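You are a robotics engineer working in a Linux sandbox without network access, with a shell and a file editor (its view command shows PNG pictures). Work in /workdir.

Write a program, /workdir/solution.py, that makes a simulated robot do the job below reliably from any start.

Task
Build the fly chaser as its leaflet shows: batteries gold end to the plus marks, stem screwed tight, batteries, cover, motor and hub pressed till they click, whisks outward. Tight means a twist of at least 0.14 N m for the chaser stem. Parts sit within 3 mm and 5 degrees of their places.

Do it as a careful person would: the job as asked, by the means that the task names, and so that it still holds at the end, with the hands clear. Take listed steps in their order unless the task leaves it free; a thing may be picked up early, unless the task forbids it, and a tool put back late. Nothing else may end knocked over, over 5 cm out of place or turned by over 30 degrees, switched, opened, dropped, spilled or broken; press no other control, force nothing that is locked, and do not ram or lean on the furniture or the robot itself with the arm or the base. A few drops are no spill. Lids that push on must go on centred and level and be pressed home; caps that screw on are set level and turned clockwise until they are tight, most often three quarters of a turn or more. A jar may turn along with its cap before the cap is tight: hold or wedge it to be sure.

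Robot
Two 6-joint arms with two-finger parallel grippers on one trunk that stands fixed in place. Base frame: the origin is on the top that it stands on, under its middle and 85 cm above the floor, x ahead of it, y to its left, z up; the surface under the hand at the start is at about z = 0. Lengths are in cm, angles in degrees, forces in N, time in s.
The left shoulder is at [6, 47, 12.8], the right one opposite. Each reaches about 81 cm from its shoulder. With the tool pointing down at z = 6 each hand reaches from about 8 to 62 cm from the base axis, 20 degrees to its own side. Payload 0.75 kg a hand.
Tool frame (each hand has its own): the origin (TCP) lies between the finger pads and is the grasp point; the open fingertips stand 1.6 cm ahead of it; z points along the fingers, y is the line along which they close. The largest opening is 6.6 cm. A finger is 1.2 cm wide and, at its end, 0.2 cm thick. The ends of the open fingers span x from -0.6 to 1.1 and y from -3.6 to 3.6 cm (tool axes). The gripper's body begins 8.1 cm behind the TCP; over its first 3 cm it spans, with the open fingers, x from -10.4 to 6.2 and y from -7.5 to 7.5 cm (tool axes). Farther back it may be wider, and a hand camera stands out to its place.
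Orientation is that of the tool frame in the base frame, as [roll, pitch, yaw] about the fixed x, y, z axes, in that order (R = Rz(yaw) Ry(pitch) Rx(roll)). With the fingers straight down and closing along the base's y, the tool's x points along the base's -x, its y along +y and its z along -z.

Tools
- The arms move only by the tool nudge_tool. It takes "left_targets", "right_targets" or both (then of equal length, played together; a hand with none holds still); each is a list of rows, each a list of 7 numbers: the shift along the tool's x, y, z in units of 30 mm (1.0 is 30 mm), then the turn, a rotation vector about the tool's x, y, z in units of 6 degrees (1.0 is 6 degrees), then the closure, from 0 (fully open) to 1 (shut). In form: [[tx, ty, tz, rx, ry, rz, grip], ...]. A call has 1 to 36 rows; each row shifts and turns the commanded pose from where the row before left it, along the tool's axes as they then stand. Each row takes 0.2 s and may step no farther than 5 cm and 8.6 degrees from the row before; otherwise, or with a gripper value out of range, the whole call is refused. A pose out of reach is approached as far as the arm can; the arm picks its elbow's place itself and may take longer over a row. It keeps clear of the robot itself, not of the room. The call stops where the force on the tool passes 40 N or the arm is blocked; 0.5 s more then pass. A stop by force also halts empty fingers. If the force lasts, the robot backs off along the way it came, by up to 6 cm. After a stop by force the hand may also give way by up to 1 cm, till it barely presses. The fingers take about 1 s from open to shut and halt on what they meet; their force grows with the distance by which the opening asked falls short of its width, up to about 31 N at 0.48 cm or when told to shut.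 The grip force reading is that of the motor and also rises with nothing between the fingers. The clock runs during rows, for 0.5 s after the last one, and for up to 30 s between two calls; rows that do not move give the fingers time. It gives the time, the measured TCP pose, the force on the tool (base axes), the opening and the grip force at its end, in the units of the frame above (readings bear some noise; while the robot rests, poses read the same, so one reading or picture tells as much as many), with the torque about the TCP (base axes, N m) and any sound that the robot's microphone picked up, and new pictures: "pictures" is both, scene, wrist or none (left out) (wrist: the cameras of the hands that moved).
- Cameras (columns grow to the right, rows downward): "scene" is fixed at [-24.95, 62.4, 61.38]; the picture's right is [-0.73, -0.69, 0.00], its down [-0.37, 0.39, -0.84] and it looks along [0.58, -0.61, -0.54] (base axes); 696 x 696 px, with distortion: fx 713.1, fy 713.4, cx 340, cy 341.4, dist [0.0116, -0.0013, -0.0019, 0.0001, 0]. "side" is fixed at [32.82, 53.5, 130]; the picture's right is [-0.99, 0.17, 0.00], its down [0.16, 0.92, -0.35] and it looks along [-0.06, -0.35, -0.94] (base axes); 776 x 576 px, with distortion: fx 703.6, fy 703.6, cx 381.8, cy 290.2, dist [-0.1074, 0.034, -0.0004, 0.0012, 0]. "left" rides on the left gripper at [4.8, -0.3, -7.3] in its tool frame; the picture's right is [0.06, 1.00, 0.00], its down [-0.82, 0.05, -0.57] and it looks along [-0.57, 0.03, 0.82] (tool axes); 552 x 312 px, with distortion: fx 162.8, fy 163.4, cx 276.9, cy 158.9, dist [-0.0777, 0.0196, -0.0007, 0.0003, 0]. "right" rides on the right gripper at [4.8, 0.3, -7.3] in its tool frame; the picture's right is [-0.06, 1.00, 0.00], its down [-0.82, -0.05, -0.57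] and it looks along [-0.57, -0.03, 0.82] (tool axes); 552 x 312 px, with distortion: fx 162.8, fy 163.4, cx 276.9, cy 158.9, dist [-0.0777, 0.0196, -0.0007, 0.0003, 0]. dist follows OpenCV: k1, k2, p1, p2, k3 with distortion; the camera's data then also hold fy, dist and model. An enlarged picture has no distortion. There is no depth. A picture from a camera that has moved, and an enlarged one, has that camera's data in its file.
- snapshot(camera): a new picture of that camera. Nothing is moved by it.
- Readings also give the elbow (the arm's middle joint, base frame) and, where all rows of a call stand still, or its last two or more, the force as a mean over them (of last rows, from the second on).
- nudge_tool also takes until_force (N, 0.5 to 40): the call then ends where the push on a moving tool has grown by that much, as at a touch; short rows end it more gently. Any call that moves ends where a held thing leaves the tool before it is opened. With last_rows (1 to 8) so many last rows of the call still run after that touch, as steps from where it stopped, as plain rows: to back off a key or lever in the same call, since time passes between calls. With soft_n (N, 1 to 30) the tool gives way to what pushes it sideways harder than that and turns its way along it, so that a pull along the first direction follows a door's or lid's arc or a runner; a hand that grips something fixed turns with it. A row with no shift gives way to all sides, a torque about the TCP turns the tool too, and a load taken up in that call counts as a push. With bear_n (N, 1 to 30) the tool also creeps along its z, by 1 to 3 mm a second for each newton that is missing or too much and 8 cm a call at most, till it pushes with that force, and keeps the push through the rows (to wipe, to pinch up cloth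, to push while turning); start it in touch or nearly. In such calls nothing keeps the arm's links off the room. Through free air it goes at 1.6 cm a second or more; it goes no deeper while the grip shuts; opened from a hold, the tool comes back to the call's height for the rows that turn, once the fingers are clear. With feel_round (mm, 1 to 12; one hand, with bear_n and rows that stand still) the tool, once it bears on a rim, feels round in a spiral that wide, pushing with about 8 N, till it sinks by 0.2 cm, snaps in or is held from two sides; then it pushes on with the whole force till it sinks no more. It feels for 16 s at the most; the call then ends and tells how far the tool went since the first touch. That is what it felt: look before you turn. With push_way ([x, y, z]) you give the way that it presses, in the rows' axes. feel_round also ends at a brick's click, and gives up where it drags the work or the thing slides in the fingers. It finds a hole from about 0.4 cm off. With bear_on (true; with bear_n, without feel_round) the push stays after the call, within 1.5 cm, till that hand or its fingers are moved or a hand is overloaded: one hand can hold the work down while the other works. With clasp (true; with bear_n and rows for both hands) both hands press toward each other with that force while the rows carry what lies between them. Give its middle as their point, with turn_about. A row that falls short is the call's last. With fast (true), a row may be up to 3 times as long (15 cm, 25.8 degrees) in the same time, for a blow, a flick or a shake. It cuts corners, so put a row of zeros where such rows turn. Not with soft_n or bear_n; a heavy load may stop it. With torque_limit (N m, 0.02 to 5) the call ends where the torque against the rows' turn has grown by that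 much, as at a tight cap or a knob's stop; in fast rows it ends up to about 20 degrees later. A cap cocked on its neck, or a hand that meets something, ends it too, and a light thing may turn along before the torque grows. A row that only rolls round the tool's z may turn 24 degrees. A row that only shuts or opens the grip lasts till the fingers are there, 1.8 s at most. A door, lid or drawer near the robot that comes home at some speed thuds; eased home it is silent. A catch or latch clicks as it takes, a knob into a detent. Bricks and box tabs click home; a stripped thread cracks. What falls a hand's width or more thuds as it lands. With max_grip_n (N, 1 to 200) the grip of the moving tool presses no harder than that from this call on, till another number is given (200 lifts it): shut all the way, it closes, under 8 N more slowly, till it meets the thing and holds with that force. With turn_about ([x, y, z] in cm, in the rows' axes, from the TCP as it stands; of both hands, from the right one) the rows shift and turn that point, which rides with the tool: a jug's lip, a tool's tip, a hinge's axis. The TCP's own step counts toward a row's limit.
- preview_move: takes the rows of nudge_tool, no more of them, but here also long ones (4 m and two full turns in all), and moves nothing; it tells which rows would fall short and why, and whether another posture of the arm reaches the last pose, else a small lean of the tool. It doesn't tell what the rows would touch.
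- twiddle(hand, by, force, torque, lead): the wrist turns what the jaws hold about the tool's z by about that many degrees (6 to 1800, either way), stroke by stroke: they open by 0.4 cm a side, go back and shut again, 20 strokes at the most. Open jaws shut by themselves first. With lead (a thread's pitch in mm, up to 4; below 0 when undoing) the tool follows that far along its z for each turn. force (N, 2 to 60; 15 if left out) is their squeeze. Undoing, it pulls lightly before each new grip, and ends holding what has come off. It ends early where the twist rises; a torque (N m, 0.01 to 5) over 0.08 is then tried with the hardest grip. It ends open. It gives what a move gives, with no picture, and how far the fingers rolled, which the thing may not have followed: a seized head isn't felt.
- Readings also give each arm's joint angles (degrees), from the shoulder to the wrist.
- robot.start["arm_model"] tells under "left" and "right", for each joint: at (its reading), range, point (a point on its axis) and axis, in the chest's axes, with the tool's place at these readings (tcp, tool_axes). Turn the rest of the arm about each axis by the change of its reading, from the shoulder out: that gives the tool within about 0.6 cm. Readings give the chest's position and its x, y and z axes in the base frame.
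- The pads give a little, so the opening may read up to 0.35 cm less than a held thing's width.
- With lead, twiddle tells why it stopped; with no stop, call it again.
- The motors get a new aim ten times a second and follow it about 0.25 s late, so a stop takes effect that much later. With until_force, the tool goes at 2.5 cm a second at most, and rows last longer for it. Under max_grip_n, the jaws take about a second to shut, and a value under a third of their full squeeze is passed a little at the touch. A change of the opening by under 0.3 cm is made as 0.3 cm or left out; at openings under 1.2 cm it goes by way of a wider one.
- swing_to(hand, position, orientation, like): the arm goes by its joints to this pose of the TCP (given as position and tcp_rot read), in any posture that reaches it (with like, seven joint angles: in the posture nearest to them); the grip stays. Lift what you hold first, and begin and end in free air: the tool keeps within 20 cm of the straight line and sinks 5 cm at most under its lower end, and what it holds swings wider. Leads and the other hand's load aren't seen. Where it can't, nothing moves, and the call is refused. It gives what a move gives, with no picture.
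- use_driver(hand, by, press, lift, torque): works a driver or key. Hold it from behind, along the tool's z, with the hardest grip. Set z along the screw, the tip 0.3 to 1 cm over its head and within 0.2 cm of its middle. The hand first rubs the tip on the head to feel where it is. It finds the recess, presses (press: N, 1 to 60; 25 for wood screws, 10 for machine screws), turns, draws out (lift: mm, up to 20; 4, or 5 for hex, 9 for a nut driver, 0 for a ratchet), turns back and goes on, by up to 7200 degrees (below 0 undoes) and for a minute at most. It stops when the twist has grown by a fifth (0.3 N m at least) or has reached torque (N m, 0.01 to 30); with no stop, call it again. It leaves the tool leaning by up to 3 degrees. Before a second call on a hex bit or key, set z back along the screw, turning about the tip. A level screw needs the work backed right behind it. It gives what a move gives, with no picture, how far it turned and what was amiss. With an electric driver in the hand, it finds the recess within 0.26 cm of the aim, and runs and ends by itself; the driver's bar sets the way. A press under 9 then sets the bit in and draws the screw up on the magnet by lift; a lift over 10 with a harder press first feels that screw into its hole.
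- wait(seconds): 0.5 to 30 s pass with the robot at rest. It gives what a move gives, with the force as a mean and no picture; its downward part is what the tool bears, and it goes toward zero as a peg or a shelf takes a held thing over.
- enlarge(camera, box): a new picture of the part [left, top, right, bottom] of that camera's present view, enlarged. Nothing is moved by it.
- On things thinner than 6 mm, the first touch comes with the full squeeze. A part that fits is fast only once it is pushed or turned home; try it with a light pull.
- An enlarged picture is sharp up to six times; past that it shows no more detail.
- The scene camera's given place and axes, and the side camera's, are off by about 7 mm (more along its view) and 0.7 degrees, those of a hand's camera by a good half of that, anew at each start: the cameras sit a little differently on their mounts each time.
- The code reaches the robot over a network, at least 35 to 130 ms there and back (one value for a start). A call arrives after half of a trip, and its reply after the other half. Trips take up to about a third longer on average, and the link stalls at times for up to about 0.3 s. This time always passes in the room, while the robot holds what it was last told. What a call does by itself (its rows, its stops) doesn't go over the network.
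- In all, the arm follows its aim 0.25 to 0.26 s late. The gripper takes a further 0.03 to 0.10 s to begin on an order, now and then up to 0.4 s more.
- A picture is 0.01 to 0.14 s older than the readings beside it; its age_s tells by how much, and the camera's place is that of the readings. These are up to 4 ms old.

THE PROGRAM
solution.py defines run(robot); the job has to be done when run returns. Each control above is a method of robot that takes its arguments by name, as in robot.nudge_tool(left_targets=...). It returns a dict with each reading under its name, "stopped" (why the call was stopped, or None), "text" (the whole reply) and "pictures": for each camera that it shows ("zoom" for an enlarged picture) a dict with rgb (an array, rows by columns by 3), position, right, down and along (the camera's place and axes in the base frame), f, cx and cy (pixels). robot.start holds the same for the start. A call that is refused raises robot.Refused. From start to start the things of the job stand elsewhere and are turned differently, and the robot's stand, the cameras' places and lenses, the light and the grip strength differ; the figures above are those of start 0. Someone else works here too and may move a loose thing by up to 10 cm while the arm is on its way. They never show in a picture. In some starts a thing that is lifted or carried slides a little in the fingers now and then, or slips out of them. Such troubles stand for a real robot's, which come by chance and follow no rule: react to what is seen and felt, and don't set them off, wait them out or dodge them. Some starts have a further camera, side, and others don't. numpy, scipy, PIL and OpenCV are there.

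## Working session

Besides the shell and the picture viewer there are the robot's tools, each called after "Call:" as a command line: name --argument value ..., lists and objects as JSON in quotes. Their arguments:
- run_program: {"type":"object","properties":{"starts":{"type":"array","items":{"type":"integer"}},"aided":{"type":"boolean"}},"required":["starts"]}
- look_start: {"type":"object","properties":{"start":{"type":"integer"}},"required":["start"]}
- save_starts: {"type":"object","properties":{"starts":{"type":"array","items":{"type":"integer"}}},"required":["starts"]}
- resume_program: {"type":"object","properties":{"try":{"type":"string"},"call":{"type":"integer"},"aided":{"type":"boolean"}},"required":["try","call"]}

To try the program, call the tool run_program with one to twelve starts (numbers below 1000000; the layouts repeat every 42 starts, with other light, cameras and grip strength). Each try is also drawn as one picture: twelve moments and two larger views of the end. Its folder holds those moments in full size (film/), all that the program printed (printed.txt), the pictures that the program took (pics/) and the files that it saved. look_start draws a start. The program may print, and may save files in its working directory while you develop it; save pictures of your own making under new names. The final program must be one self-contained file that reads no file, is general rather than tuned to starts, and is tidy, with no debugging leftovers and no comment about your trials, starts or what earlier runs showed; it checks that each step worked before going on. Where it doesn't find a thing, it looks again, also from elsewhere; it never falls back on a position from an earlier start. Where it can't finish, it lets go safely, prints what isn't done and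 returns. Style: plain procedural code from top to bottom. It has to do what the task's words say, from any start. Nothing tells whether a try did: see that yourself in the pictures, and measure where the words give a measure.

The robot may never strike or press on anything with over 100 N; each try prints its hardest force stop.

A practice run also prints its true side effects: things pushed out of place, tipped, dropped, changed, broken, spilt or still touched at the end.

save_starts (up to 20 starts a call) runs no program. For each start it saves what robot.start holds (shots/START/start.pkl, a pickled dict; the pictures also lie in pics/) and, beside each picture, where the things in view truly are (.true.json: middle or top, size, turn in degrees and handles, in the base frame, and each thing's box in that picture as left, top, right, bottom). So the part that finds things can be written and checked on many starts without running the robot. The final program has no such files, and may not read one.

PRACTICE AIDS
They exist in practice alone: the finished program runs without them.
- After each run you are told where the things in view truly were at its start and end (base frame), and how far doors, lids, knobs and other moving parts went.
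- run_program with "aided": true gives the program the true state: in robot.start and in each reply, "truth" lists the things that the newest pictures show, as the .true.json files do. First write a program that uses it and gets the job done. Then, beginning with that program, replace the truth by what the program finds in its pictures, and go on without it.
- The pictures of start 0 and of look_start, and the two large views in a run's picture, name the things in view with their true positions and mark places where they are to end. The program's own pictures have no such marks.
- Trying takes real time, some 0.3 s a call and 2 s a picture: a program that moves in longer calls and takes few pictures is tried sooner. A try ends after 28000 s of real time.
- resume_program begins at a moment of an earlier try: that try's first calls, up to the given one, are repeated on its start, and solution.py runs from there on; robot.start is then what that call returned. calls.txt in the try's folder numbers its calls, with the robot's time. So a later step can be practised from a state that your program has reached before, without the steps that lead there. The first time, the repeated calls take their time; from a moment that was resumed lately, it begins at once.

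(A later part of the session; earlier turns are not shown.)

```bash
cd /workdir; ls; ls src dev; wc -l src/*.py; cat src/j_seat.py
```

```text
dev
pics
runs
shots
solution.py
src
start0
dev:
__pycache__
aim.py
at.py
att.py
build.py
built.py
c1.py
c2.py
c3.py
c4.py
cal.pkl
cal1.py
cal2.py
cal3.py
chk.py
chk2.py
crop.py
drop.py
fin.txt
fr1.py
full.py
g1.py
g2.py
holder.py
jr.py
jumps.py
k0.py
lib.py
lp.py
lp2.py
m.py
m_base.py
m_finger.py
m_parts.py
m_room.py
m_whisk.py
marg.py
mont.py
mstat.py
mv.py
off.py
p1.py
pl.py
queue.txt
r1.py
replay.py
s.sh
sag.py
sc.py
seq.py
shapes_p.py
show.py
sol_066.py
sol_074.py
stiff.py
sub.py
sum.sh
t.py
t1.py
t2.py
t3.py
tab.py
tab2.py
tru.py
truth.pkl
tw.py
v.py
why.py
world.py
x_motor.py

src:
a_math.py
b_shapes.py
c_fit.py
d_arm.py
e_move.py
f_look.py
g_find.py
h_room.py
i_grasp.py
j_hold.py
j_seat.py
k_job.py
    82 src/a_math.py
   141 src/b_shapes.py
   264 src/c_fit.py
   122 src/d_arm.py
   350 src/e_move.py
   173 src/f_look.py
   166 src/g_find.py
   108 src/h_room.py
   269 src/i_grasp.py
   275 src/j_hold.py
   200 src/j_seat.py
   267 src/k_job.py
  2417 total


# ---------------------------------------------------------------------------
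# Setting parts in their places
# ---------------------------------------------------------------------------

# For each part: what it goes on, its seats there, how far over a seat it begins to enter and is let go, the point that
# enters first, the space to watch as it does so, and the top that the fingertips press on: along which axes, and how far apart.
JOINTS = dict(
    battery=dict(on='base', seats=[shift(HOLDER_X, k * CELL_Y, 3.28) for k in BOTH], entry=1.2, rests=0.2, tip=(0, 0, 0),
                 space=box(3.5, 2, (-1, 3)), top=0.65, spans=[(Y, 0.6)]),
    cover=dict(on='base', seats=[shift(HOLDER_X, 0, DECK_Z)], entry=2.01, rests=0.2, tip=(0, 0, 0),
               space=box(4, 3.6, (0, 5.5)), top=3.86, spans=[(X, 2.8), (Y, 0.4, 1)]),
    stem=dict(on='base', seats=[shift(STUD_X, 0, 2.55)], entry=1.3, rests=0.65, tip=(0, 0, 0), space=box(2, 2, (-1, 4.5)), top=10.2),
    motor=dict(on='stem', seats=[shift(0, 0, 12)], entry=1.4, rests=0.45, tip=(0, 0, 0),
               space=box(1.8, 1.8, (-3.5, 7.5)), top=4.48, spans=[(Y, 2.2)]),
    hub=dict(on='motor', seats=[shift(0, 0, 4.48)], entry=1.2, rests=0.2, tip=(0, 0, 0),
             space=box(2.7, 1.7, (-3, 4)), top=1.59, spans=[(X, 2.6), (Y, 1.1, 2)]),
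    whisk=dict(on='hub', seats=[turn(a * Z) @ shift(SOCKET_X, 0, 1.59) for a in (0, 180)], entry=1.21, rests=0, tip=(0, 0, -1.2),
               space=box((-4.5, 3), 1.5, (-2.5, 4)), top=1.6, spans=[(Y, 0.5), (X, 0.5, 1)]))


def hub_seats(motor):
    """The hub may sit at any turn: these are the seats at which the whisks, which lie to the left, go on best."""
    whisk, family = make_body('whisk', np.eye(4)), GRASPS['whisk'][0]
    seats = JOINTS['hub']['seats'][0] @ hinge(2, np.arange(0, 180, 15))
    sockets = (motor['T'] @ seats[:, None] @ np.array(JOINTS['whisk']['seats'])).reshape(-1, 4, 4)
    costs = [(seat_costs(hand, whisk, sockets, family['poses'], family['width'])[0] + family['costs']).min(1) for hand in HANDS]
    room = clearance(carried(sockets, whisk['shape']['skin']), things_but(*chaser()), 8).min(1)
    costs = (np.minimum(np.minimum(costs[0], costs[1] + 15), 50) + 3 * (8 - room)).reshape(-1, 2).sum(1)
    note('hub seats', costs)  # debug
    return list(seats[costs <= max(costs.min() + 2, np.sort(costs)[2])])


def watch(hand, points, across):
    """Puts the other hand's camera where it sees these points from the side and across a direction.  Returns its view, if any."""
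    own = dict(T=lens(hand, tool(hand))['T'])
    with suppress(NoWay):
        grip(OTHER[hand], FULL_OPENING)
        return [look_at(OTHER[hand], points, [], [own], (13, 24), (8, 45), 1.0, unit(across * [1, 1, 0]), 0.6)]
    return []


def compare(hand, target, points, aside, reach, doubt):
    """Measures the held part and what it goes on in the hand's own picture and in views from aside.  False if the target does not show."""
    part, T = state[hand]['held'], tool(hand)
    rigs = [view.setdefault('rig', dict(T=view['T'], info=spread(0.4, 0.25))) for view in aside]
    views = [close_up(hand, points, 0.6)] + aside
    held = dict(shape=part['shape'], T=part['T'], prior=part['T'], info=spread((0.15, 0.05, 0.15), (1, 2.5, 1), T[:3, :3]))
    fixed = dict(shape=target['shape'], T=target['T'], prior=target['T'], info=spread(*doubt))
    for step in (reach, 9):
        lines = fit(views, [held, fixed] + surroundings(part, target), step, rigs)
    note('cmp', held['match'], fixed['match'], 'held', gap(inv(T) @ part['T'], inv(T) @ held['T']), 'on', gap(target['T'], fixed['T']))  # debug
    dump(views, lines)  # debug
    if held['match'] < 0.33 or (fixed['match'] < 0.35 and (aside or fixed['seen'] > 60)):
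        raise Trouble(f"the {part['name']} and the {target['name']} do not show as they should")
    part.update(T=held['T'], in_hand=inv(tool(hand)) @ held['T'])
    put(target, fixed['T'])
    return fixed['seen'] > 60


def nearest_alike(part, place):
    """Of the poses in which a part looks the same, the one that is turned least from a place."""
    return max(part['T'] @ ALIKE[part['name']], key=lambda T: np.trace(T[:3, :3].T @ place[:3, :3]))


def misfit(part, target, seat):
    """How far a part's tip is beside and over a seat, and by how many degrees the part is turned from it.

    A battery has more play along its length."""
    tip, place = JOINTS[part['name']]['tip'], target['T'] @ seat
    miss = (apply(part['T'], tip) - apply(place, tip)) @ target['T'][:3, :3]
    axes = dict(battery=[0], cover=[0, 2], whisk=[0, 2]).get(part['name'], [2])
    turned = max(angle(nearest_alike(part, place)[:3, k], place[:3, k]) for k in axes)
    note('misfit', miss, turned)  # debug
    return norm(miss[:2] * [0.6 if part['name'] == 'battery' else 1, 1]), miss[2], turned


def push(hand, T, point, way, most, step=3):
    """Presses along a way with a force that grows by steps till something clicks, or the tool gets as far as pose T.

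    The fingers keep a part level along the line that joins them; across that line it may tip, so there the wrist steers."""
    clicks, across = state['clicks'], unit(np.cross(T[:3, 1], way))
    for k in range(3 * most // step):
        miss = miss_of(hand, T, point)[:3]
        if k % 3 == 0: note('push', miss_of(hand, T, point), force_on(hand))  # debug
        if state['clicks'] > clicks or miss @ way < 0 or state['reading']['stopped']:
            break
        if k % 3 == 0:
            lean(hand, step * way, point, max(10 // step, 1))
        elif abs(miss @ across) > 0.06:
            send(hand, [command_of(hand) + steering(hand, point, way, 0.8 * np.clip(miss @ across, -0.4, 0.4) * across)], may_stop=True)
    relax(hand)


def set_in(hand, target, seats):
    """Lowers the held part into one of its seats on the target, watching from two sides, and lets go of it.

    Where the hand's own camera does not see the target, or the part catches on the rim, the other one looks from two sides;
    if it keeps catching, it is tried a little to each side."""
    part = state[hand]['held']
    joint = JOINTS[part['name']]
    entry, way = joint['entry'], -target['T'][:3, 2]
    costs, goals = seat_costs(hand, part, target['T'] @ seats, inv(part['in_hand'])[None], part['width'])
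    seat = inv(target['T']) @ goals[costs.argmin()]

    def over(height, x=0.0, y=0.0):
        return target['T'] @ shift(x, y, height) @ seat @ inv(part['in_hand']), apply(part['in_hand'], joint['tip'])

    park(OTHER[hand])
    approach(hand, over(entry + 0.5)[0], Z)
    measure_held(hand)
    glide(hand, over(entry + 2.2)[0])
    in_sight = compare(hand, target, apply(target['T'] @ seat, joint['space']), [], 24, (0.3, 1))
    points = apply(target['T'] @ seat, joint['space'])
    watched = watch(hand, points, np.cross(tool(hand)[:3, 1], Z))
    compare(hand, target, points, watched, 24, (0.4, 1.5))
    for attempt, off in enumerate(((0, 0), (0, 0), (0, 0), (0, 0.15), (0, -0.15), (0.15, 0), (-0.15, 0))):
        settle(hand, *over(entry + 1.1))
        views = [close_up(OTHER[hand], points, 1.0) for _ in watched]
        if views and (attempt % 2 or attempt == 0 and not in_sight):
            views += watch(hand, points, points.mean(0) - views[0]['T'][:3, 3])
        compare(hand, target, points, views, *((20, (0.3, 0.7)) if len(views) > 1 else (14, (0.1, 0.5))))
        creep(hand, *over(entry + 0.3, *off), way, 0.07, 1.6, 6)
        creep(hand, *over(entry - 0.5, *off), way, 1)
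        compare(hand, target, points, [close_up(OTHER[hand], points, 1.0) for _ in watched], 20, (0.1, 0.5))
        aside, above, turned = misfit(part, target, seat)
        if state['clicks'] or aside < 0.2 and above < entry - 0.25 and turned < 6:
            break
        glide(hand, shift(-2 * way) @ tool(hand), 0.5)
        measure_held(hand)
    else:
        raise Trouble(f"the {part['name']} does not go in")
    creep(hand, *over(joint['rests']), way, 1, 0.5, 2)
    if part['name'] in ('battery', 'cover') and angle(tool(hand)[:3, 2], way) < 30 and not state['clicks']:
        push(hand, *over(-0.35), way, 24)
    relax(hand)
    part['trust'] = 2
    let_go(hand)


def reach_top(part, families):
    """Brings the hand that does it best down on the top of a part in its seat, as if the part stood straight.  Returns that hand."""
    seen, top = part['T'], JOINTS[part['name']]['top'] * Z
    part['T'] = straight = pose(frames(seen[:3, 0], named('base')[0]['T'][:3, 2]), apply(seen, top)) @ shift(-top)
    plan = cheapest(plan for hand, family in product(HANDS, families) for plan in picks(hand, part, family))
    part['T'] = seen
    if np.isinf(plan['cost']):
        raise NoWay(f"no hand gets at the top of the {part['name']}")
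    plan.update(reach=inv(seen) @ straight @ plan['reach'], open=plan['open'] if plan['seats'] else plan['width'])
    note('top', plan['hand'], plan['cost'], plan['width'], (seen @ plan['reach'])[:3, 2])  # debug
    park(OTHER[plan['hand']])
    reach_for(part, plan)
    state['tried'].pop()
    return plan['hand']


def press_home(part, target, seat):
    """Presses a part into its seat with the fingertips: lightly if it has only to be righted, and briskly if it is stubborn."""
    name, top = part['name'], JOINTS[part['name']]['top']
    hand = reach_top(part, [presses(top, *span) for span in JOINTS[name]['spans']])
    place = named('stem')[0]['T'] @ JOINTS['motor']['seats'][0] @ seat if name == 'hub' else target['T'] @ seat
    T, way = shift(apply(place, top * Z) - apply(part['T'], top * Z)) @ tool(hand), -place[:3, 2]
    most, step = (3, 3) if name == 'whisk' else (18, 3) if state['clicks'] else (42, 3) if part['tries'] < 2 else (56, 14)
    creep(hand, shift(0.4 * way) @ tool(hand), FINGERTIP, way, 1, 0.3, 1)
    push(hand, shift(1.2 * way) @ T, FINGERTIP, way, most, step)
    withdraw(hand, Z)


def roll(hand, by, pace=20, **options):
    """Rolls the wrist alone, clockwise as the fingers point.  Returns the twist that it then bears, in N m."""
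    commands = command_of(hand) + np.linspace(0, by * SIGNS[hand] * np.eye(6)[5], int(abs(by) / pace) + 2)[1:]
    return -np.array(send(hand, commands, **options)[hand + '_ft_torque']) @ tool(hand)[:3, 2]


def screw_tight(stem):
    """Turns the stem stroke by stroke till it stops, then twists on till the wrist's torque shows that it is tight.

    A stem that has stopped before is first eased back.  If the base turns along, the hand also presses it down."""
    hand, idle, stops = reach_top(stem, [grasps([JOINTS['stem']['top'] * Z], -Z, Y, 2.18, 1.2, seats=True, aside=0)]), [], 0
    for stroke in range(-1 if stem.pop('tight', False) else 0, 14):
        roll(hand, (100 if stroke < 0 else -110) - command_of(hand)[5] * SIGNS[hand][5])
        idle += [roll(hand, 2), roll(hand, 2)]
        grip(hand, 0)
        if abs(opening(hand) - 2.1) > 0.3 or stops > 2:
            break
        if stops:
            lean(hand, -12 * Z, 0 * Z)
        roll(hand, -210 if stroke < 0 else 210, 6, **dict(torque_limit=0.1, may_stop=True) if stroke >= 0 else {})
        stops += bool(state['reading']['stopped'])
        for _ in range(12 if state['reading']['stopped'] else int(stroke >= 0)):
            twist = roll(hand, 1.5) - np.median(idle)
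            note('twist', twist, np.median(idle), tool(hand)[:3, 3], F(hand), command_of(hand)[5])  # debug
            stem['tight'] = twist > 0.24
            if stem['tight']:
                break
        grip(hand, 3.6)
        if stem.get('tight'):
            break
    let_go(hand)
```

```bash
cd /workdir; cat src/k_job.py; cat dev/lib.py; cat dev/full.py; cat dev/x_motor.py
```

```text
# ---------------------------------------------------------------------------
# The job
# ---------------------------------------------------------------------------

STEPS = [(name, seat) for name, joint in JOINTS.items() for seat in joint['seats']]
PRESSES = dict(battery=2, cover=4, motor=4, hub=4)  # the parts that click, and within how many presses they should
MOST_TROUBLES = 14


def find_missing(views, any_way):
    """Adds the parts that are not known yet; places where a part was sought in vain come last.  Returns whether all are known."""
    for name in ('whisk', 'whisk', 'battery', 'battery', 'motor', 'hub', 'cover', 'stem'):
        if len(named(name)) < len(JOINTS[name]['seats']):
            found = list(islice(candidates(views, name, any_way), 1 + len(state['empty'])))
            found.sort(key=lambda body: sum(norm(middle_of(body) - place) < 1.5 for place in state['empty']))
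            state['things'] += found[:1]
    note('found', *[f"{b['name']}{middle_of(b).round()}{b.get('match', 0):.2f}" for b in state['things'] if b['name'] in JOINTS and not b.get('fixed')])  # debug
    return sum(body['name'] in JOINTS for body in state['things']) == len(STEPS)


def take_stock():
    """Calibrates the arms and finds the things on the table, keeping high above what is not known yet."""
    unknown = [zone((x, 90), 90, (0, z), name='unknown') for x, z in ((0, 15), (44, 24), (50, 28))]
    state['things'] = [make_body('table', np.eye(4)), make_body('trunk', np.eye(4))] + unknown
    for hand in HANDS:
        find_mount(hand)
    views = []
    for attempt in range(4):
        state['doubt'] = attempt
        try:
            if views:
                views += survey()
            else:
                views = calibrate(survey())
                state['things'] += furnish(views)
            if find_missing(views, attempt > 0):
                break
        except Trouble as trouble:
            print(f'survey: {trouble}')
            back_out()
    if not views:
        raise Trouble('the table was not made out')
    state['things'] = things_but(*unknown)


def find_chaser():
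    """Finds the chaser afresh from a safe distance, as it may have been moved."""
    base, known = named('base')[0], state['things']
    solids = [(paint, apply(inv(base['T']) @ piece['T'], corners)) for piece in chaser() for paint, corners in piece['shape']['solids']]
    whole, hand, views = dict(name='base', shape=make_shape(solids), T=base['T']), free_hand(base['T'][:3, 3]), []
    try:
        state['things'] = things_but(*chaser()) + [dict(whole, leeway=4)]
        park(OTHER[hand])
        grip(hand, FULL_OPENING)
        for _ in range(2):
            views.append(look_at(hand, skin_of(whole), [], views, (26, 34), (40, 80), 9))
        state['things'] = state['things'][:-1]
        match = best_fit(views, whole, [slid_pose(views, whole, 11, range(-48, 49, 8))], ((0.6, 0.6, 0.25), (0.7, 0.7, 3)), 14)
    finally:
        state['things'] = known
    note('chaser', match, gap(base['T'], whole['T']))  # debug
    if match > 0.4:
        put(base, whole['T'])


def find_board(views):
    """Finds the board afresh; if it has been moved, so have the loose parts on it."""
    board = named('board')[0]
    found, views = dict(board), best_views(views, skin_of(board), 6)
    match = best_fit(views, found, [slid_pose(views, board, 11, range(-9, 10, 3))], ((2, 2, 0.1), (0.05, 0.05, 4)), 14, board)
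    note('board', match, gap(board['T'], found['T']))  # debug
    if match > 0.45 and norm(skin_of(found) - skin_of(board)).max() > 1.5:
        change = found['T'] @ inv(board['T'])
        for body in [body for body in things_but(*chaser()) if body['name'] in JOINTS and lies_over('board', middle_of(body))] + [board]:
            body['T'] = change @ body['T']


def look_again():
    """Surveys the table for the parts that are missing; after several looks in vain, for all loose ones."""
    known = state['things']
    try:
        state['things'] = known + [zone((0, 90), 90, (0, 15), name='unknown')]
        views = survey()
    finally:
        state['things'] = known
    find_board(views)
    if state['doubt'] % 4 == 3:
        state['things'] = things_but(*[body for body in known if body['name'] in JOINTS and not body.get('fixed')
                                       and refine(best_views(views, skin_of(body), 4), dict(body), 8, (0.3, 3), body) < 0.35])
    find_missing(views, True)


def back_out():
    """Takes the hands, the empty ones first, away from whatever they have met or are near."""
    for hand in sorted(HANDS, key=lambda hand: state[hand]['held'] is not None):
        arm = state[hand]
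        with suppress(Trouble):
            way_back = arm['came_from']
            relax(hand)
            if arm['held'] is not None and state['clicks']:
                arm['held']['trust'], arm['held'] = 2, None
            if arm['held'] is None and arm['closure'] == 1:
                grip(hand, opening(hand) + 1)
            if way_back is not None and strides(hand, posture(hand), way_back, 3) > 1:
                swing(hand, way_back)
        with suppress(Trouble):
            if room_at(hand, posture(hand), obstacles(hand)) < 2:
                withdraw(hand, -tool(hand)[:3, 2] if arm['held'] is None else Z)


def carry_on(hand, target, seats):
    """Takes a held part a step on: into its seat, to the other hand, or to a place where it can be taken better."""
    body, plan = state[hand]['held'], dict(NONE, way='relay')
    measure_held(hand)
    for way, about in WAYS.items():
        if about['cost'] + 8 < plan['cost']:
            step = way_on(hold_of(hand), body, list(target['T'] @ seats), way)
            plan = cheapest([plan, dict(step, way=way, cost=step['cost'] + about['cost'])])
    note('carry', hand, plan['way'], plan['cost'])  # debug
    if plan['way'] == 'direct':
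        set_in(hand, target, seats)
    elif plan['way'] == 'relay':
        lay_down(hand, plan.get('place'))
        body['troubles'] = 0
    else:
        hand_over(hand, plan)


def work_on(part, target, seats):
    """Looks at a part that lies or sits somewhere, and takes it or makes it fast.  Returns whether it is home.

    A part that was put in its seat has some trust: it takes two looks to believe that it is not there.
    One that does not click in spite of several presses is taken out and set in anew."""
    name, tries, shows = part['name'], part.get('tries', 0), inspect(part, target)
    aside, above, turned = misfit(part, target, seats[0])
    fast = part.get('tight') if name == 'stem' else state['clicks'] or part.get('presses', 0) > 8
    entered = shows and aside < (1.2 if fast else 0.45) and above < JOINTS[name]['entry'] - 0.15 and turned < (30 if name == 'whisk' else 12)
    entered = entered and (fast or tries < PRESSES.get(name, np.inf))
    part['trust'] = 2 if entered else max(part.get('trust', 0) - 1, 0)
    part['lost'] = not shows and not part['trust']
    if part['lost'] or part['trust'] == 1:
        raise Trouble(f'the {name} is not where it should be')
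    if not entered:
        pick_up(part, list(target['T'] @ seats))
        return False
    part['T'] = nearest_alike(part, target['T'] @ seats[0])
    if (fast or name == 'whisk') and above < 0.2 + 0.05 * tries and turned < (2.5 if name in ('motor', 'hub') else 4) + 0.6 * tries:
        if target['name'] == 'base':
            part['T'] = target['T'] @ seats[0]
        return True
    part['tries'] = tries
    if name == 'stem':
        screw_tight(part)
        find_chaser()
    else:
        press_home(part, target, seats[0])
    part.update(tries=tries + 1, presses=part.get('presses', 0) + 1)
    return False


def next_part(name, place):
    """The loose part of a kind that is in its seat or else nearest to it, unless it gives trouble; if there is none, it is sought."""
    if all(body.get('fixed') for body in named(name)):
        look_again()
    loose = [body for body in named(name) if not body.get('fixed')]
    if not loose:
        raise Trouble(f'the {name} is not in sight')
    return min(loose, key=lambda body: (not body.get('trust'), body.get('troubles', 0) // 3, norm(middle_of(body) - place[:3, 3])))


def recover(place):
    """Gets the hands clear after trouble and finds again what may have moved; now and then it lays a held part down.

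    A part that slipped out right over its place may have dropped into it."""
    for body in [body for body in state['things'] if body.pop('slipped', False)]:
        if norm((body['T'] - place)[:3, 3]) < 4.5:
            body.update(trust=2, T=pose(body['T'][:3, :3], place[:3, 3] + 0.3 * Z))
        else:
            body['lost'] = True
    lost = [body for body in state['things'] if body.get('lost')]
    state.update(things=things_but(*lost), empty=state['empty'] + [middle_of(body) for body in lost])
    back_out()
    stood = middle_of(named('base')[0])
    with suppress(NoWay):
        find_chaser()
        if holder() is not None and state['doubt'] % 3 == 0:
            lay_down(holder())
    if lost or norm(middle_of(named('base')[0]) - stood) > 3:
        look_again()


def far_socket_first(hub):
    """Numbers the hub's sockets so that the first whisk does not bar the way to the second."""
    whisks = named('whisk')
    if whisks and not any(whisk.get('fixed') for whisk in whisks):
        hub['T'] = max(hub['T'] @ ALIKE['hub'], key=lambda T: min(norm(apply(T, 9 * X) - middle_of(whisk)) for whisk in whisks))


def mount(name, seat):
    """Gets a part home in a seat; after trouble it backs out, looks again and tries other ways."""
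    target, part, troubled = named(JOINTS[name]['on'])[0], {}, False
    seats = np.array(hub_seats(target) if name == 'hub' else [seat])
    state.update(doubt=0, clicks=0, empty=[], tried=[])
    if name == 'whisk':
        far_socket_first(target)
    for _ in range(40):
        try:
            if troubled:
                recover(target['T'] @ seat)
                troubled = False
            if holder() is not None:
                carry_on(holder(), target, seats)
            else:
                part = next_part(name, target['T'] @ seat)
                part.update(fixed=work_on(part, target, seats), seat=seats[0])
                if part['fixed']:
                    note('HOME', name, truth(name)); save_state(name + '_home')  # debug
                    return
            save_state(name)  # debug
        except Trouble as trouble:
            print(f'{name}: {trouble}')
            note('TROUBLE', trouble)  # debug
            troubled, state['doubt'], part['troubles'] = True, state['doubt'] + 1, part.get('troubles', 0) + 1
            part['lost'] = part.get('lost') or part['troubles'] % 4 == 0 and not part.get('trust') and holder() is None
            if state['doubt'] > MOST_TROUBLES:
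                break
    raise Trouble(f'the {name} is not home')


def press_popped():
    """If fewer parts are latched than should be, presses those that can be got at, the last one first, till the missing click comes."""
    fitted_parts = [part for part in chaser() if part['name'] in PRESSES]
    for part in sorted(fitted_parts, key=lambda part: -part['T'][2, 3]):
        target, part['tries'], state['clicks'] = named(JOINTS[part['name']]['on'])[0], 0, 0
        try:
            if state['latched'] < len(fitted_parts) and inspect(part, target):
                press_home(part, target, part['seat'])
        except Trouble as trouble:
            print(f"{part['name']}: {trouble}")
            back_out()
    if state['latched'] < len(fitted_parts):
        print('A part was pressed hard, but its click was not heard.')
    state['latched'] = len(fitted_parts)


def run(robot):
    begin(robot)
    left_to_do = [name for name, _ in STEPS]
    try:
        take_stock()
        save_state('stock')  # debug
        for name, seat in STEPS:
            mount(name, seat)
            press_popped()
            left_to_do.pop(0)
    except Trouble as trouble:
        print(f"Giving up: {trouble}. Not fitted: {', '.join(left_to_do)}.")
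    back_out()
    with suppress(Trouble):
        if holder() is not None:
            lay_down(holder())
    for hand in HANDS:
        with suppress(Trouble):
            park(hand)
    verdict()  # debug
"""dev helpers: loads the src modules"""
import glob,pickle,json,time,sys,os
for _f in sorted(glob.glob('/workdir/src/*.py')): exec(compile(open(_f).read(),_f,'exec'))
np.set_printoptions(precision=2,suppress=True,linewidth=200)
def heading(v): return np.degrees(np.arctan2(v[1], v[0]))
_s=open('/workdir/dev/shapes_p.py').read()
exec(_s[_s.index('def mkview'):])
ALL=pickle.load(open('/workdir/dev/truth.pkl','rb'))
def undist(p):
    K=np.array([[p['f'],0,p['cx']],[0,p['fy'],p['cy']],[0,0,1]]);K2=K.copy();K2[1,1]=p['f']
    return {**p,'rgb':cv2.undistort(p['rgb'],K,np.array(p['dist']),None,K2)}
def start(s): return pickle.load(open(f'/workdir/shots/{s}/start.pkl','rb'))
def crop(v,P,r,n=480):
    px,d=project(v,P);k=n/2/(r*v['f']/d)
    M=np.array([[k,0,n/2-k*px[0]],[0,k,n/2-k*px[1]]])
    return dict(v,rgb=cv2.warpAffine(v['rgb'],M,(n,n),flags=cv2.INTER_CUBIC),f=v['f']*k,c=v['c']*k+M[:,2])
def rd_tool(h,r): return pose(Rotation.from_euler('xyz',r[h+'_tcp_rot'],degrees=True).as_matrix(),r[h+'_position'])
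def rd_q(h,r): return np.delete(r[h+'_joint angles'],2)
def tr(things,name): return [t for t in things if t['name']==name]
def room_from_truth(th):
    B=[make_body('table',np.eye(4)),make_body('trunk',np.eye(4))]
    for n,k in(('board','small parts board'),('leaflet','fly chaser leaflet'),('scale','market dial scale')):
        for t in tr(th,k):B.append(make_body(n,pose(rot((t['yaw']+90)*Z),[*t['centre'][:2],0])))
    B.append(make_body('printer',B[2]['T']@shift(26.1,41,0)))
    for t in tr(th,'chaser stem'):B.append(make_body('stem',shift(*t['centre'][:2],.8)))
    for t in tr(th,'fly chaser base'):B.append(make_body('base',pose(rot(t['yaw']*Z),[*t['centre'][:2],.8])))
    for t in tr(th,'battery cover'):B.append(make_body('cover',pose(rot(t['yaw']*Z),[*t['centre'][:2],.8])))
    return B
def plot(series,xl,yl,w=300,h=220,grid=(1,.5),line=False):
    im=np.full((h,w,3),255,np.uint8);f=lambda x,y:(int((x-xl[0])/(xl[1]-xl[0])*w),int(h-(y-yl[0])/(yl[1]-yl[0])*h))
    for x in np.arange(np.ceil(xl[0]/grid[0]),xl[1]/grid[0])*grid[0]:cv2.line(im,f(x,yl[0]),f(x,yl[1]),(120,)*3 if x==0 else(220,)*3)
    for y in np.arange(np.ceil(yl[0]/grid[1]),yl[1]/grid[1])*grid[1]:cv2.line(im,f(xl[0],y),f(xl[1],y),(120,)*3 if y==0 else(220,)*3)
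    for (xs,ys),c in zip(series,[(255,0,0),(0,0,255),(0,160,0),(0,160,200),(200,0,200),(0,0,0)]*9):
        P=[f(x,y) for x,y in zip(xs,ys) if np.isfinite(x+y)]
        for p in P:cv2.circle(im,p,2,c,-1)
        if line and P:cv2.polylines(im,[np.array(P)],False,c)
    return cv2.rectangle(im,(0,0),(w-1,h-1),(0,0,0))
def pack(v): return {**{k:v[k] for k in('hand','joints','f','c','T')},'rgb':v['rgb'].round().clip(0,255).astype(np.uint8),'opening':float(2*v['hiders'][0]['shape']['points'][:,1][v['hiders'][0]['shape']['points'][:,1]>=0].min())}
def unpack(v):
    v=dict(v,rgb=v['rgb'].astype(np.float32));v['hiders']=[dict(shape=make_shape(finger_solids(v['opening'],HIDDEN)),T=v['T']@inv(state[v['hand']]['mount']))];v['maps']={};v['open']=sight_map(v,[]);return v
def bgr(v): return v['rgb'][...,::-1].clip(0,255).astype(np.uint8)
def truth_of(s):
    A=ALL[s%42];return A
def offline(D):
    class R: pass
    r=R();r.start=dict(pictures=D['start']);begin(r)
    for h in HANDS: state[h]['mount']=state[h]['seat']=D['seat'][h]
TN=dict(base='fly chaser base',battery='chaser battery',cover='battery cover',stem='chaser stem',motor='motor head',hub='red rotor hub',whisk='pink fly whisk',board='small parts board',leaflet='fly chaser leaflet',scale='market dial scale')
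def versus(b,th,off=(0,0,0)):
    c=middle_of(b)-off;t=min(tr(th,TN[b['name']]),key=lambda t:norm(c-t['centre']));R=b['T'][:3,:3]
    yaw=heading(R[:,2] if b['name']=='motor' else R[:,0])
    return f"{b['name']:8s} m{b['match']:.2f} d{c-t['centre']} yaw {(yaw-t['yaw']+180)%360-180:.0f} tilt {angle(R[:,2],Z):.0f}/{t['tilt']}"
class Rec:
    """records the replies"""
    def __init__(s,robot,n0=0):
        s.r=robot;s.start=robot.start;s.Refused=robot.Refused;s.n=n0;s.k=0;s.f=None;s.known=robot.start.get('truth',[]);s.put(('start',{},robot.start))
    def put(s,e):
        if s.f is None or s.f.tell()>30e6:s.f=open(f'rec{s.k or ""}.pkl','wb');s.k+=1
        pickle.dump(e,s.f);s.f.flush()
    def __getattr__(s,name):
        if name[0]=='_':raise AttributeError(name)
        def c(**k):
            s.n+=1
            try:r=getattr(s.r,name)(**k)
            except s.Refused as e:
                s.n-=1;s.put((name,k,str(e)));raise
            if r['pictures']:s.known=r.get('truth',[])
            s.put((name,k,{**r,'pictures':{a:{**b,'rgb':cv2.imencode('.png',b['rgb'],[cv2.IMWRITE_PNG_COMPRESSION,1])[1]} for a,b in r['pictures'].items()}}));return r
        return c
def records(d):
    L=[]
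    for p in sorted(glob.glob(d+'/rec*.pkl')):
        f=open(p,'rb')
        while True:
            try:L.append(pickle.load(f))
            except EOFError:break
    return L
def vs(b):
    th=[t for t in getattr(state['robot'],'known',[]) if t['name']==TN[b['name']]]
    return versus(dict(b,shape=SHAPES[b['name']],match=b.get('match',0)),th) if th else f"{b['name']} m{b.get('match',0):.2f}"
class Diverged(BaseException):pass
class Replay:
    class Refused(Exception):pass
    def __init__(s,d,n=0):
        s.L=records(d);s.start=s.L[0][2];s.n=n
    def __getattr__(s,name):
        if name[0]=='_':raise AttributeError(name)
        def c(**k):
            s.n+=1
            if s.n>=len(s.L) or s.L[s.n][0]!=name:raise Diverged(f'call {s.n}: {name} vs {s.L[s.n][0] if s.n<len(s.L) else None}')
            r=s.L[s.n][2]
            if isinstance(r,str):raise s.Refused(r)
            return {**r,'pictures':{a:{**b,'rgb':cv2.imdecode(b['rgb'],-1)} for a,b in r['pictures'].items()}}
        return c
def layout(d=None): return ALL[int((d or os.getcwd()).split('start')[-1])%42]
def save_state(label):
    n=state['robot'].n
    pickle.dump(dict({k:v for k,v in state.items() if k!='robot'},start=state['robot'].start),open(f'ck_{n:04d}_{label}.pkl','wb'))
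def load_state(robot,path):
    S=pickle.load(open(path,'rb'));start=S.pop('start');state.clear();state.update(dict(clicks=0,tried=[],latched=S.get('clicks',0)*(not path.endswith('home.pkl'))+sum(b['name'] in PRESSES for b in S['things'] if b.get('fixed'))),**S,robot=robot)
    for h in HANDS:state[h].setdefault('came_from',None)
    for b in state['things']:
        if b.get('fixed') or b.pop('entered',0):b['trust']=2
        if 'T' in b:b['T']=pose(Rotation.from_matrix(b['T'][:3,:3]).as_matrix(),b['T'][:3,3])
    robot.start=start
    for b in state['things']:
        if b['name'] in SHAPES:b['shape']=SHAPES[b['name']]
def resume(robot,path):
    n=int(os.path.basename(path).split('_')[1]);r=Rec(robot,n);now=robot.start;load_state(r,path if path[0]=='/' else '/workdir/runs/'+path)
    state['reading']=now if 'left_position' in now else state['reading']
def F(h): return state['reading'][h+'_force']
def sound(r):
    return [l for l in r['text'].split('\n') if any(w in l.lower() for w in('sound','heard','click','thud','crack'))]
def strain(h):
    q=read_joints(h);c=state[h]['command'];r=state['reading']
    W=np.r_[np.array(r.get(h+'_mean force',r[h+'_force']))/100,np.radians(r[h+'_ft_torque'])]
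    return f"F{np.round(W[:3]*100)} defl{None if c is None else q-c+sag(h,q)} tau{np.degrees(jacobian(h,q).T@W)}"
_nd=[0]
def dump(views,lines):
    ims=[]
    for v in views:
        im=bgr(v).copy()
        for vv,b,l in lines:
            if vv is v:
                w=pull(v,b,l,1.2)[1];px=project(v,apply(b['T'],l['local']))[0]
                for p,ww in zip(px,w):cv2.circle(im,tuple(np.rint(p*16).astype(int)),18,(0,255,0) if ww>.4 else (255,0,255),-1,cv2.LINE_AA,4)
        ims.append(im)
    _nd[0]+=1;mont(ims,len(ims),f"fit{getattr(state['robot'],'n',0):04d}_{_nd[0]:03d}.jpg",640)
def extra(r): return {k:v for k,v in r.items() if not k.startswith(('left','right','chest')) and k not in('text','t','truth','pictures','stops so far') and v}
def truth(name): return [(t['centre'],t['yaw'],t['tilt']) for t in getattr(state['robot'],'known',[]) if t['name']==TN[name]]
def verdict():
    with suppress(Exception):
        th=state['robot'].snapshot(camera='scene').get('truth',[])
        note('END',*[f"{n}{t['centre']}/{t['yaw']:.0f}/{t['tilt']}" for n in('base','cover','stem','motor','hub','whisk') for t in tr(th,TN[n])])
def offline_state(path):
    class R: Refused=KeyError;n=0
    load_state(R(),glob.glob('/workdir/runs/'+path)[0])
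trace=[]
_log=[None]
def note(*a):
    if _log[0] is None:_log[0]=open('log.txt','w') if '/runs/' in os.getcwd() else sys.stdout
    print(getattr(state.get('robot'),'n',''),*[round(float(x),2) if isinstance(x,(float,np.floating)) else x for x in a],file=_log[0],flush=True)
def extra(r): return {k:(v[:90] if isinstance(v,str) else v) for k,v in r.items() if not k.startswith(('left','right','chest','stopped ')) and k not in('text','t','truth','pictures','stops so far') and v}
DRAW=[False]

run_job=run
def go_on(robot,pat):
    """continues the job from a checkpoint"""
    resume(robot,glob.glob('/workdir/runs/'+pat)[0])
    done=[b['name'] for b in state['things'] if b.get('fixed')]
    try:
        for name,seat in STEPS:
            if name in done:done.remove(name)
            else:mount(name,seat);press_popped()
    except Trouble as e:print('gave up',e)
    back_out()
    for h in HANDS:park(h)
    verdict()
def view_at(L,n):
    """the view of recorded call n (L without refusals), by the present calibration"""
    k=n
    while 'left_position' not in L[k][2]:k-=1
    state['reading']=L[k][2];hand=L[n][1]['camera'];shot=L[n][2]['pictures']['zoom']
    view = dict(hand=hand, joints=read_joints(hand), f=shot['f'], c=np.array([shot['cx'], shot['cy']]),
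                rgb=cv2.GaussianBlur(cv2.imdecode(shot['rgb'],-1).astype(np.float32), (0, 0), 0.7), maps={},
                hiders=[dict(shape=make_shape(finger_solids(opening(hand), HIDDEN))), hand_shape(OTHER[hand])])
    return dict(place_view(view), open=sight_map(view, []))
def good(d): return [e for e in records(d) if not isinstance(e[2],str)]
def stock_views(d):
    """the views that take_stock found the parts in; the state is that at the end of it, without the parts"""
    offline_state(d+'/ck_*_stock.pkl');n=int(glob.glob('/workdir/runs/'+d+'/ck_*_stock.pkl')[0].split('ck_')[1][:4])
    L=good('/workdir/runs/'+d);V=[]
    for k in range(1,n+1):
        if L[k][0]=='enlarge':
            b=L[k][1]['box']
            if b[2]-b[0] in(300,552) and b[1]==0:V.append(view_at(L,k))
    state['things']=[b for b in state['things'] if b['name'] not in JOINTS]
    return V,L
exec(open('/workdir/dev/lib.py').read())
def run(robot): run_job(Rec(robot))
exec(open('/workdir/dev/lib.py').read())
import fcntl
def pop():
    with open('/workdir/dev/queue.txt','r+') as f:
        fcntl.flock(f,fcntl.LOCK_EX);L=f.read().strip().split('\n');f.seek(0);f.truncate();f.write('\n'.join(L[1:]))
    return eval('dict('+L[0]+')')
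def probe(label):
    state['robot'].wait(seconds=.5);r=state['robot'].snapshot(camera='scene');m=tr(r['truth'],TN['motor'])[0];s=tr(r['truth'],TN['stem'])[0]
    note(label,'motor',m['centre'],m['tilt'],'stem',s['centre'],s['tilt'],'d',np.subtract(m['centre'],s['centre']))
def steer(hand,tip,across,m):
    J=jacobian(hand,posture(hand),tip)
    send(hand,[command_of(hand)+NIMBLE*np.linalg.lstsq(across@J[:3]*NIMBLE,m)[0]],may_stop=True)
def run(robot):
    V=pop();print(V)
    resume(robot,glob.glob('/workdir/runs/'+V['ck'])[0]);note(V)
    part=named('motor')[0];target=named('stem')[0]
    inspect(part,target);place=target['T']@JOINTS['motor']['seats'][0];misfit(part,place);probe('before')
    hand=V.get('hand','right');way=-place[:3,2];top=4.48*Z
    radial=unit((place[:3,3]-SHOULDER[hand])*[1,1,0])
    x=rot(V.get('yaw',0)*Z)@-radial
    Ts=[pose(frames(k*x,way),apply(part['T'],top))@turn(-V.get('tilt',4.4)*Y)@shift(-np.array(V.get('tip',(.42,0,1.51)))) for k in (1,-1)]
    T=min(Ts,key=lambda T:abs(joints_for(hand,T)[5]));note('x',T[:3,0],joints_for(hand,T))
    plan=dict(hand=hand,reach=inv(part['T'])@T@shift(-0.1*Z),open=V.get('span',2.2))
    park(OTHER[hand]);T=reach_for(part,plan);part['T']=T@inv(plan['reach'])
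    tip=V.get('tip',(0.42,0,1.51));T=tool(hand)
    creep(hand,shift(0.4*way)@tool(hand),tip,way,1,0.3,1);probe('touch')
    T=shift(apply(place,top)-apply(part['T'],top)+0.3*way)@T
    across=np.eye(3)-np.outer(way,way);clicks=state['clicks']
    for k in range(14):
        miss=miss_of(hand,T,tip);note('push',miss,F(hand));
        if k%2==0:probe('')
        if state['clicks']>clicks or miss[:3]@way<-.9:break
        if lean(hand,3*way,tip,3)['stopped']:break
        for _ in range(2):
            d=unit(np.cross(T[:3,1],way));m=d*(d@miss_of(hand,T,tip)[:3])
            if norm(m)>.06 and state['clicks']==clicks:steer(hand,tip,across,V.get('gain',0)*m)
    if V.get('wiggle'):
        probe('snap')
        for d in (X,-X,-X,X,Y,-Y,-Y,Y):
            for _ in range(2):steer(hand,tip,across,.3*d)
            note(miss_of(hand,T,tip));probe('wiggle')
    probe('end');relax(hand);withdraw(hand,Z);probe('free')
    inspect(part,target);misfit(part,target['T']@JOINTS['motor']['seats'][0])
    for d in V.get('rock',[]):
        place=target['T']@JOINTS['motor']['seats'][0]
        T=pose(frames(x,way),apply(part['T'],top)+d[0]*x+d[1]*np.cross(way,x))@turn(-4.4*Y)@shift(-.42,0,-1.51)
        plan=dict(hand=hand,reach=inv(part['T'])@T@shift(-0.1*Z),open=0.1)
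        reach_for(part,plan);creep(hand,shift(0.4*way)@tool(hand),tip,way,1,0.3,1)
        for _ in range(d[2]):lean(hand,3*way,tip,3)
        probe('rock');relax(hand);withdraw(hand,Z);probe('free')
        inspect(part,target);misfit(part,target['T']@JOINTS['motor']['seats'][0])
```

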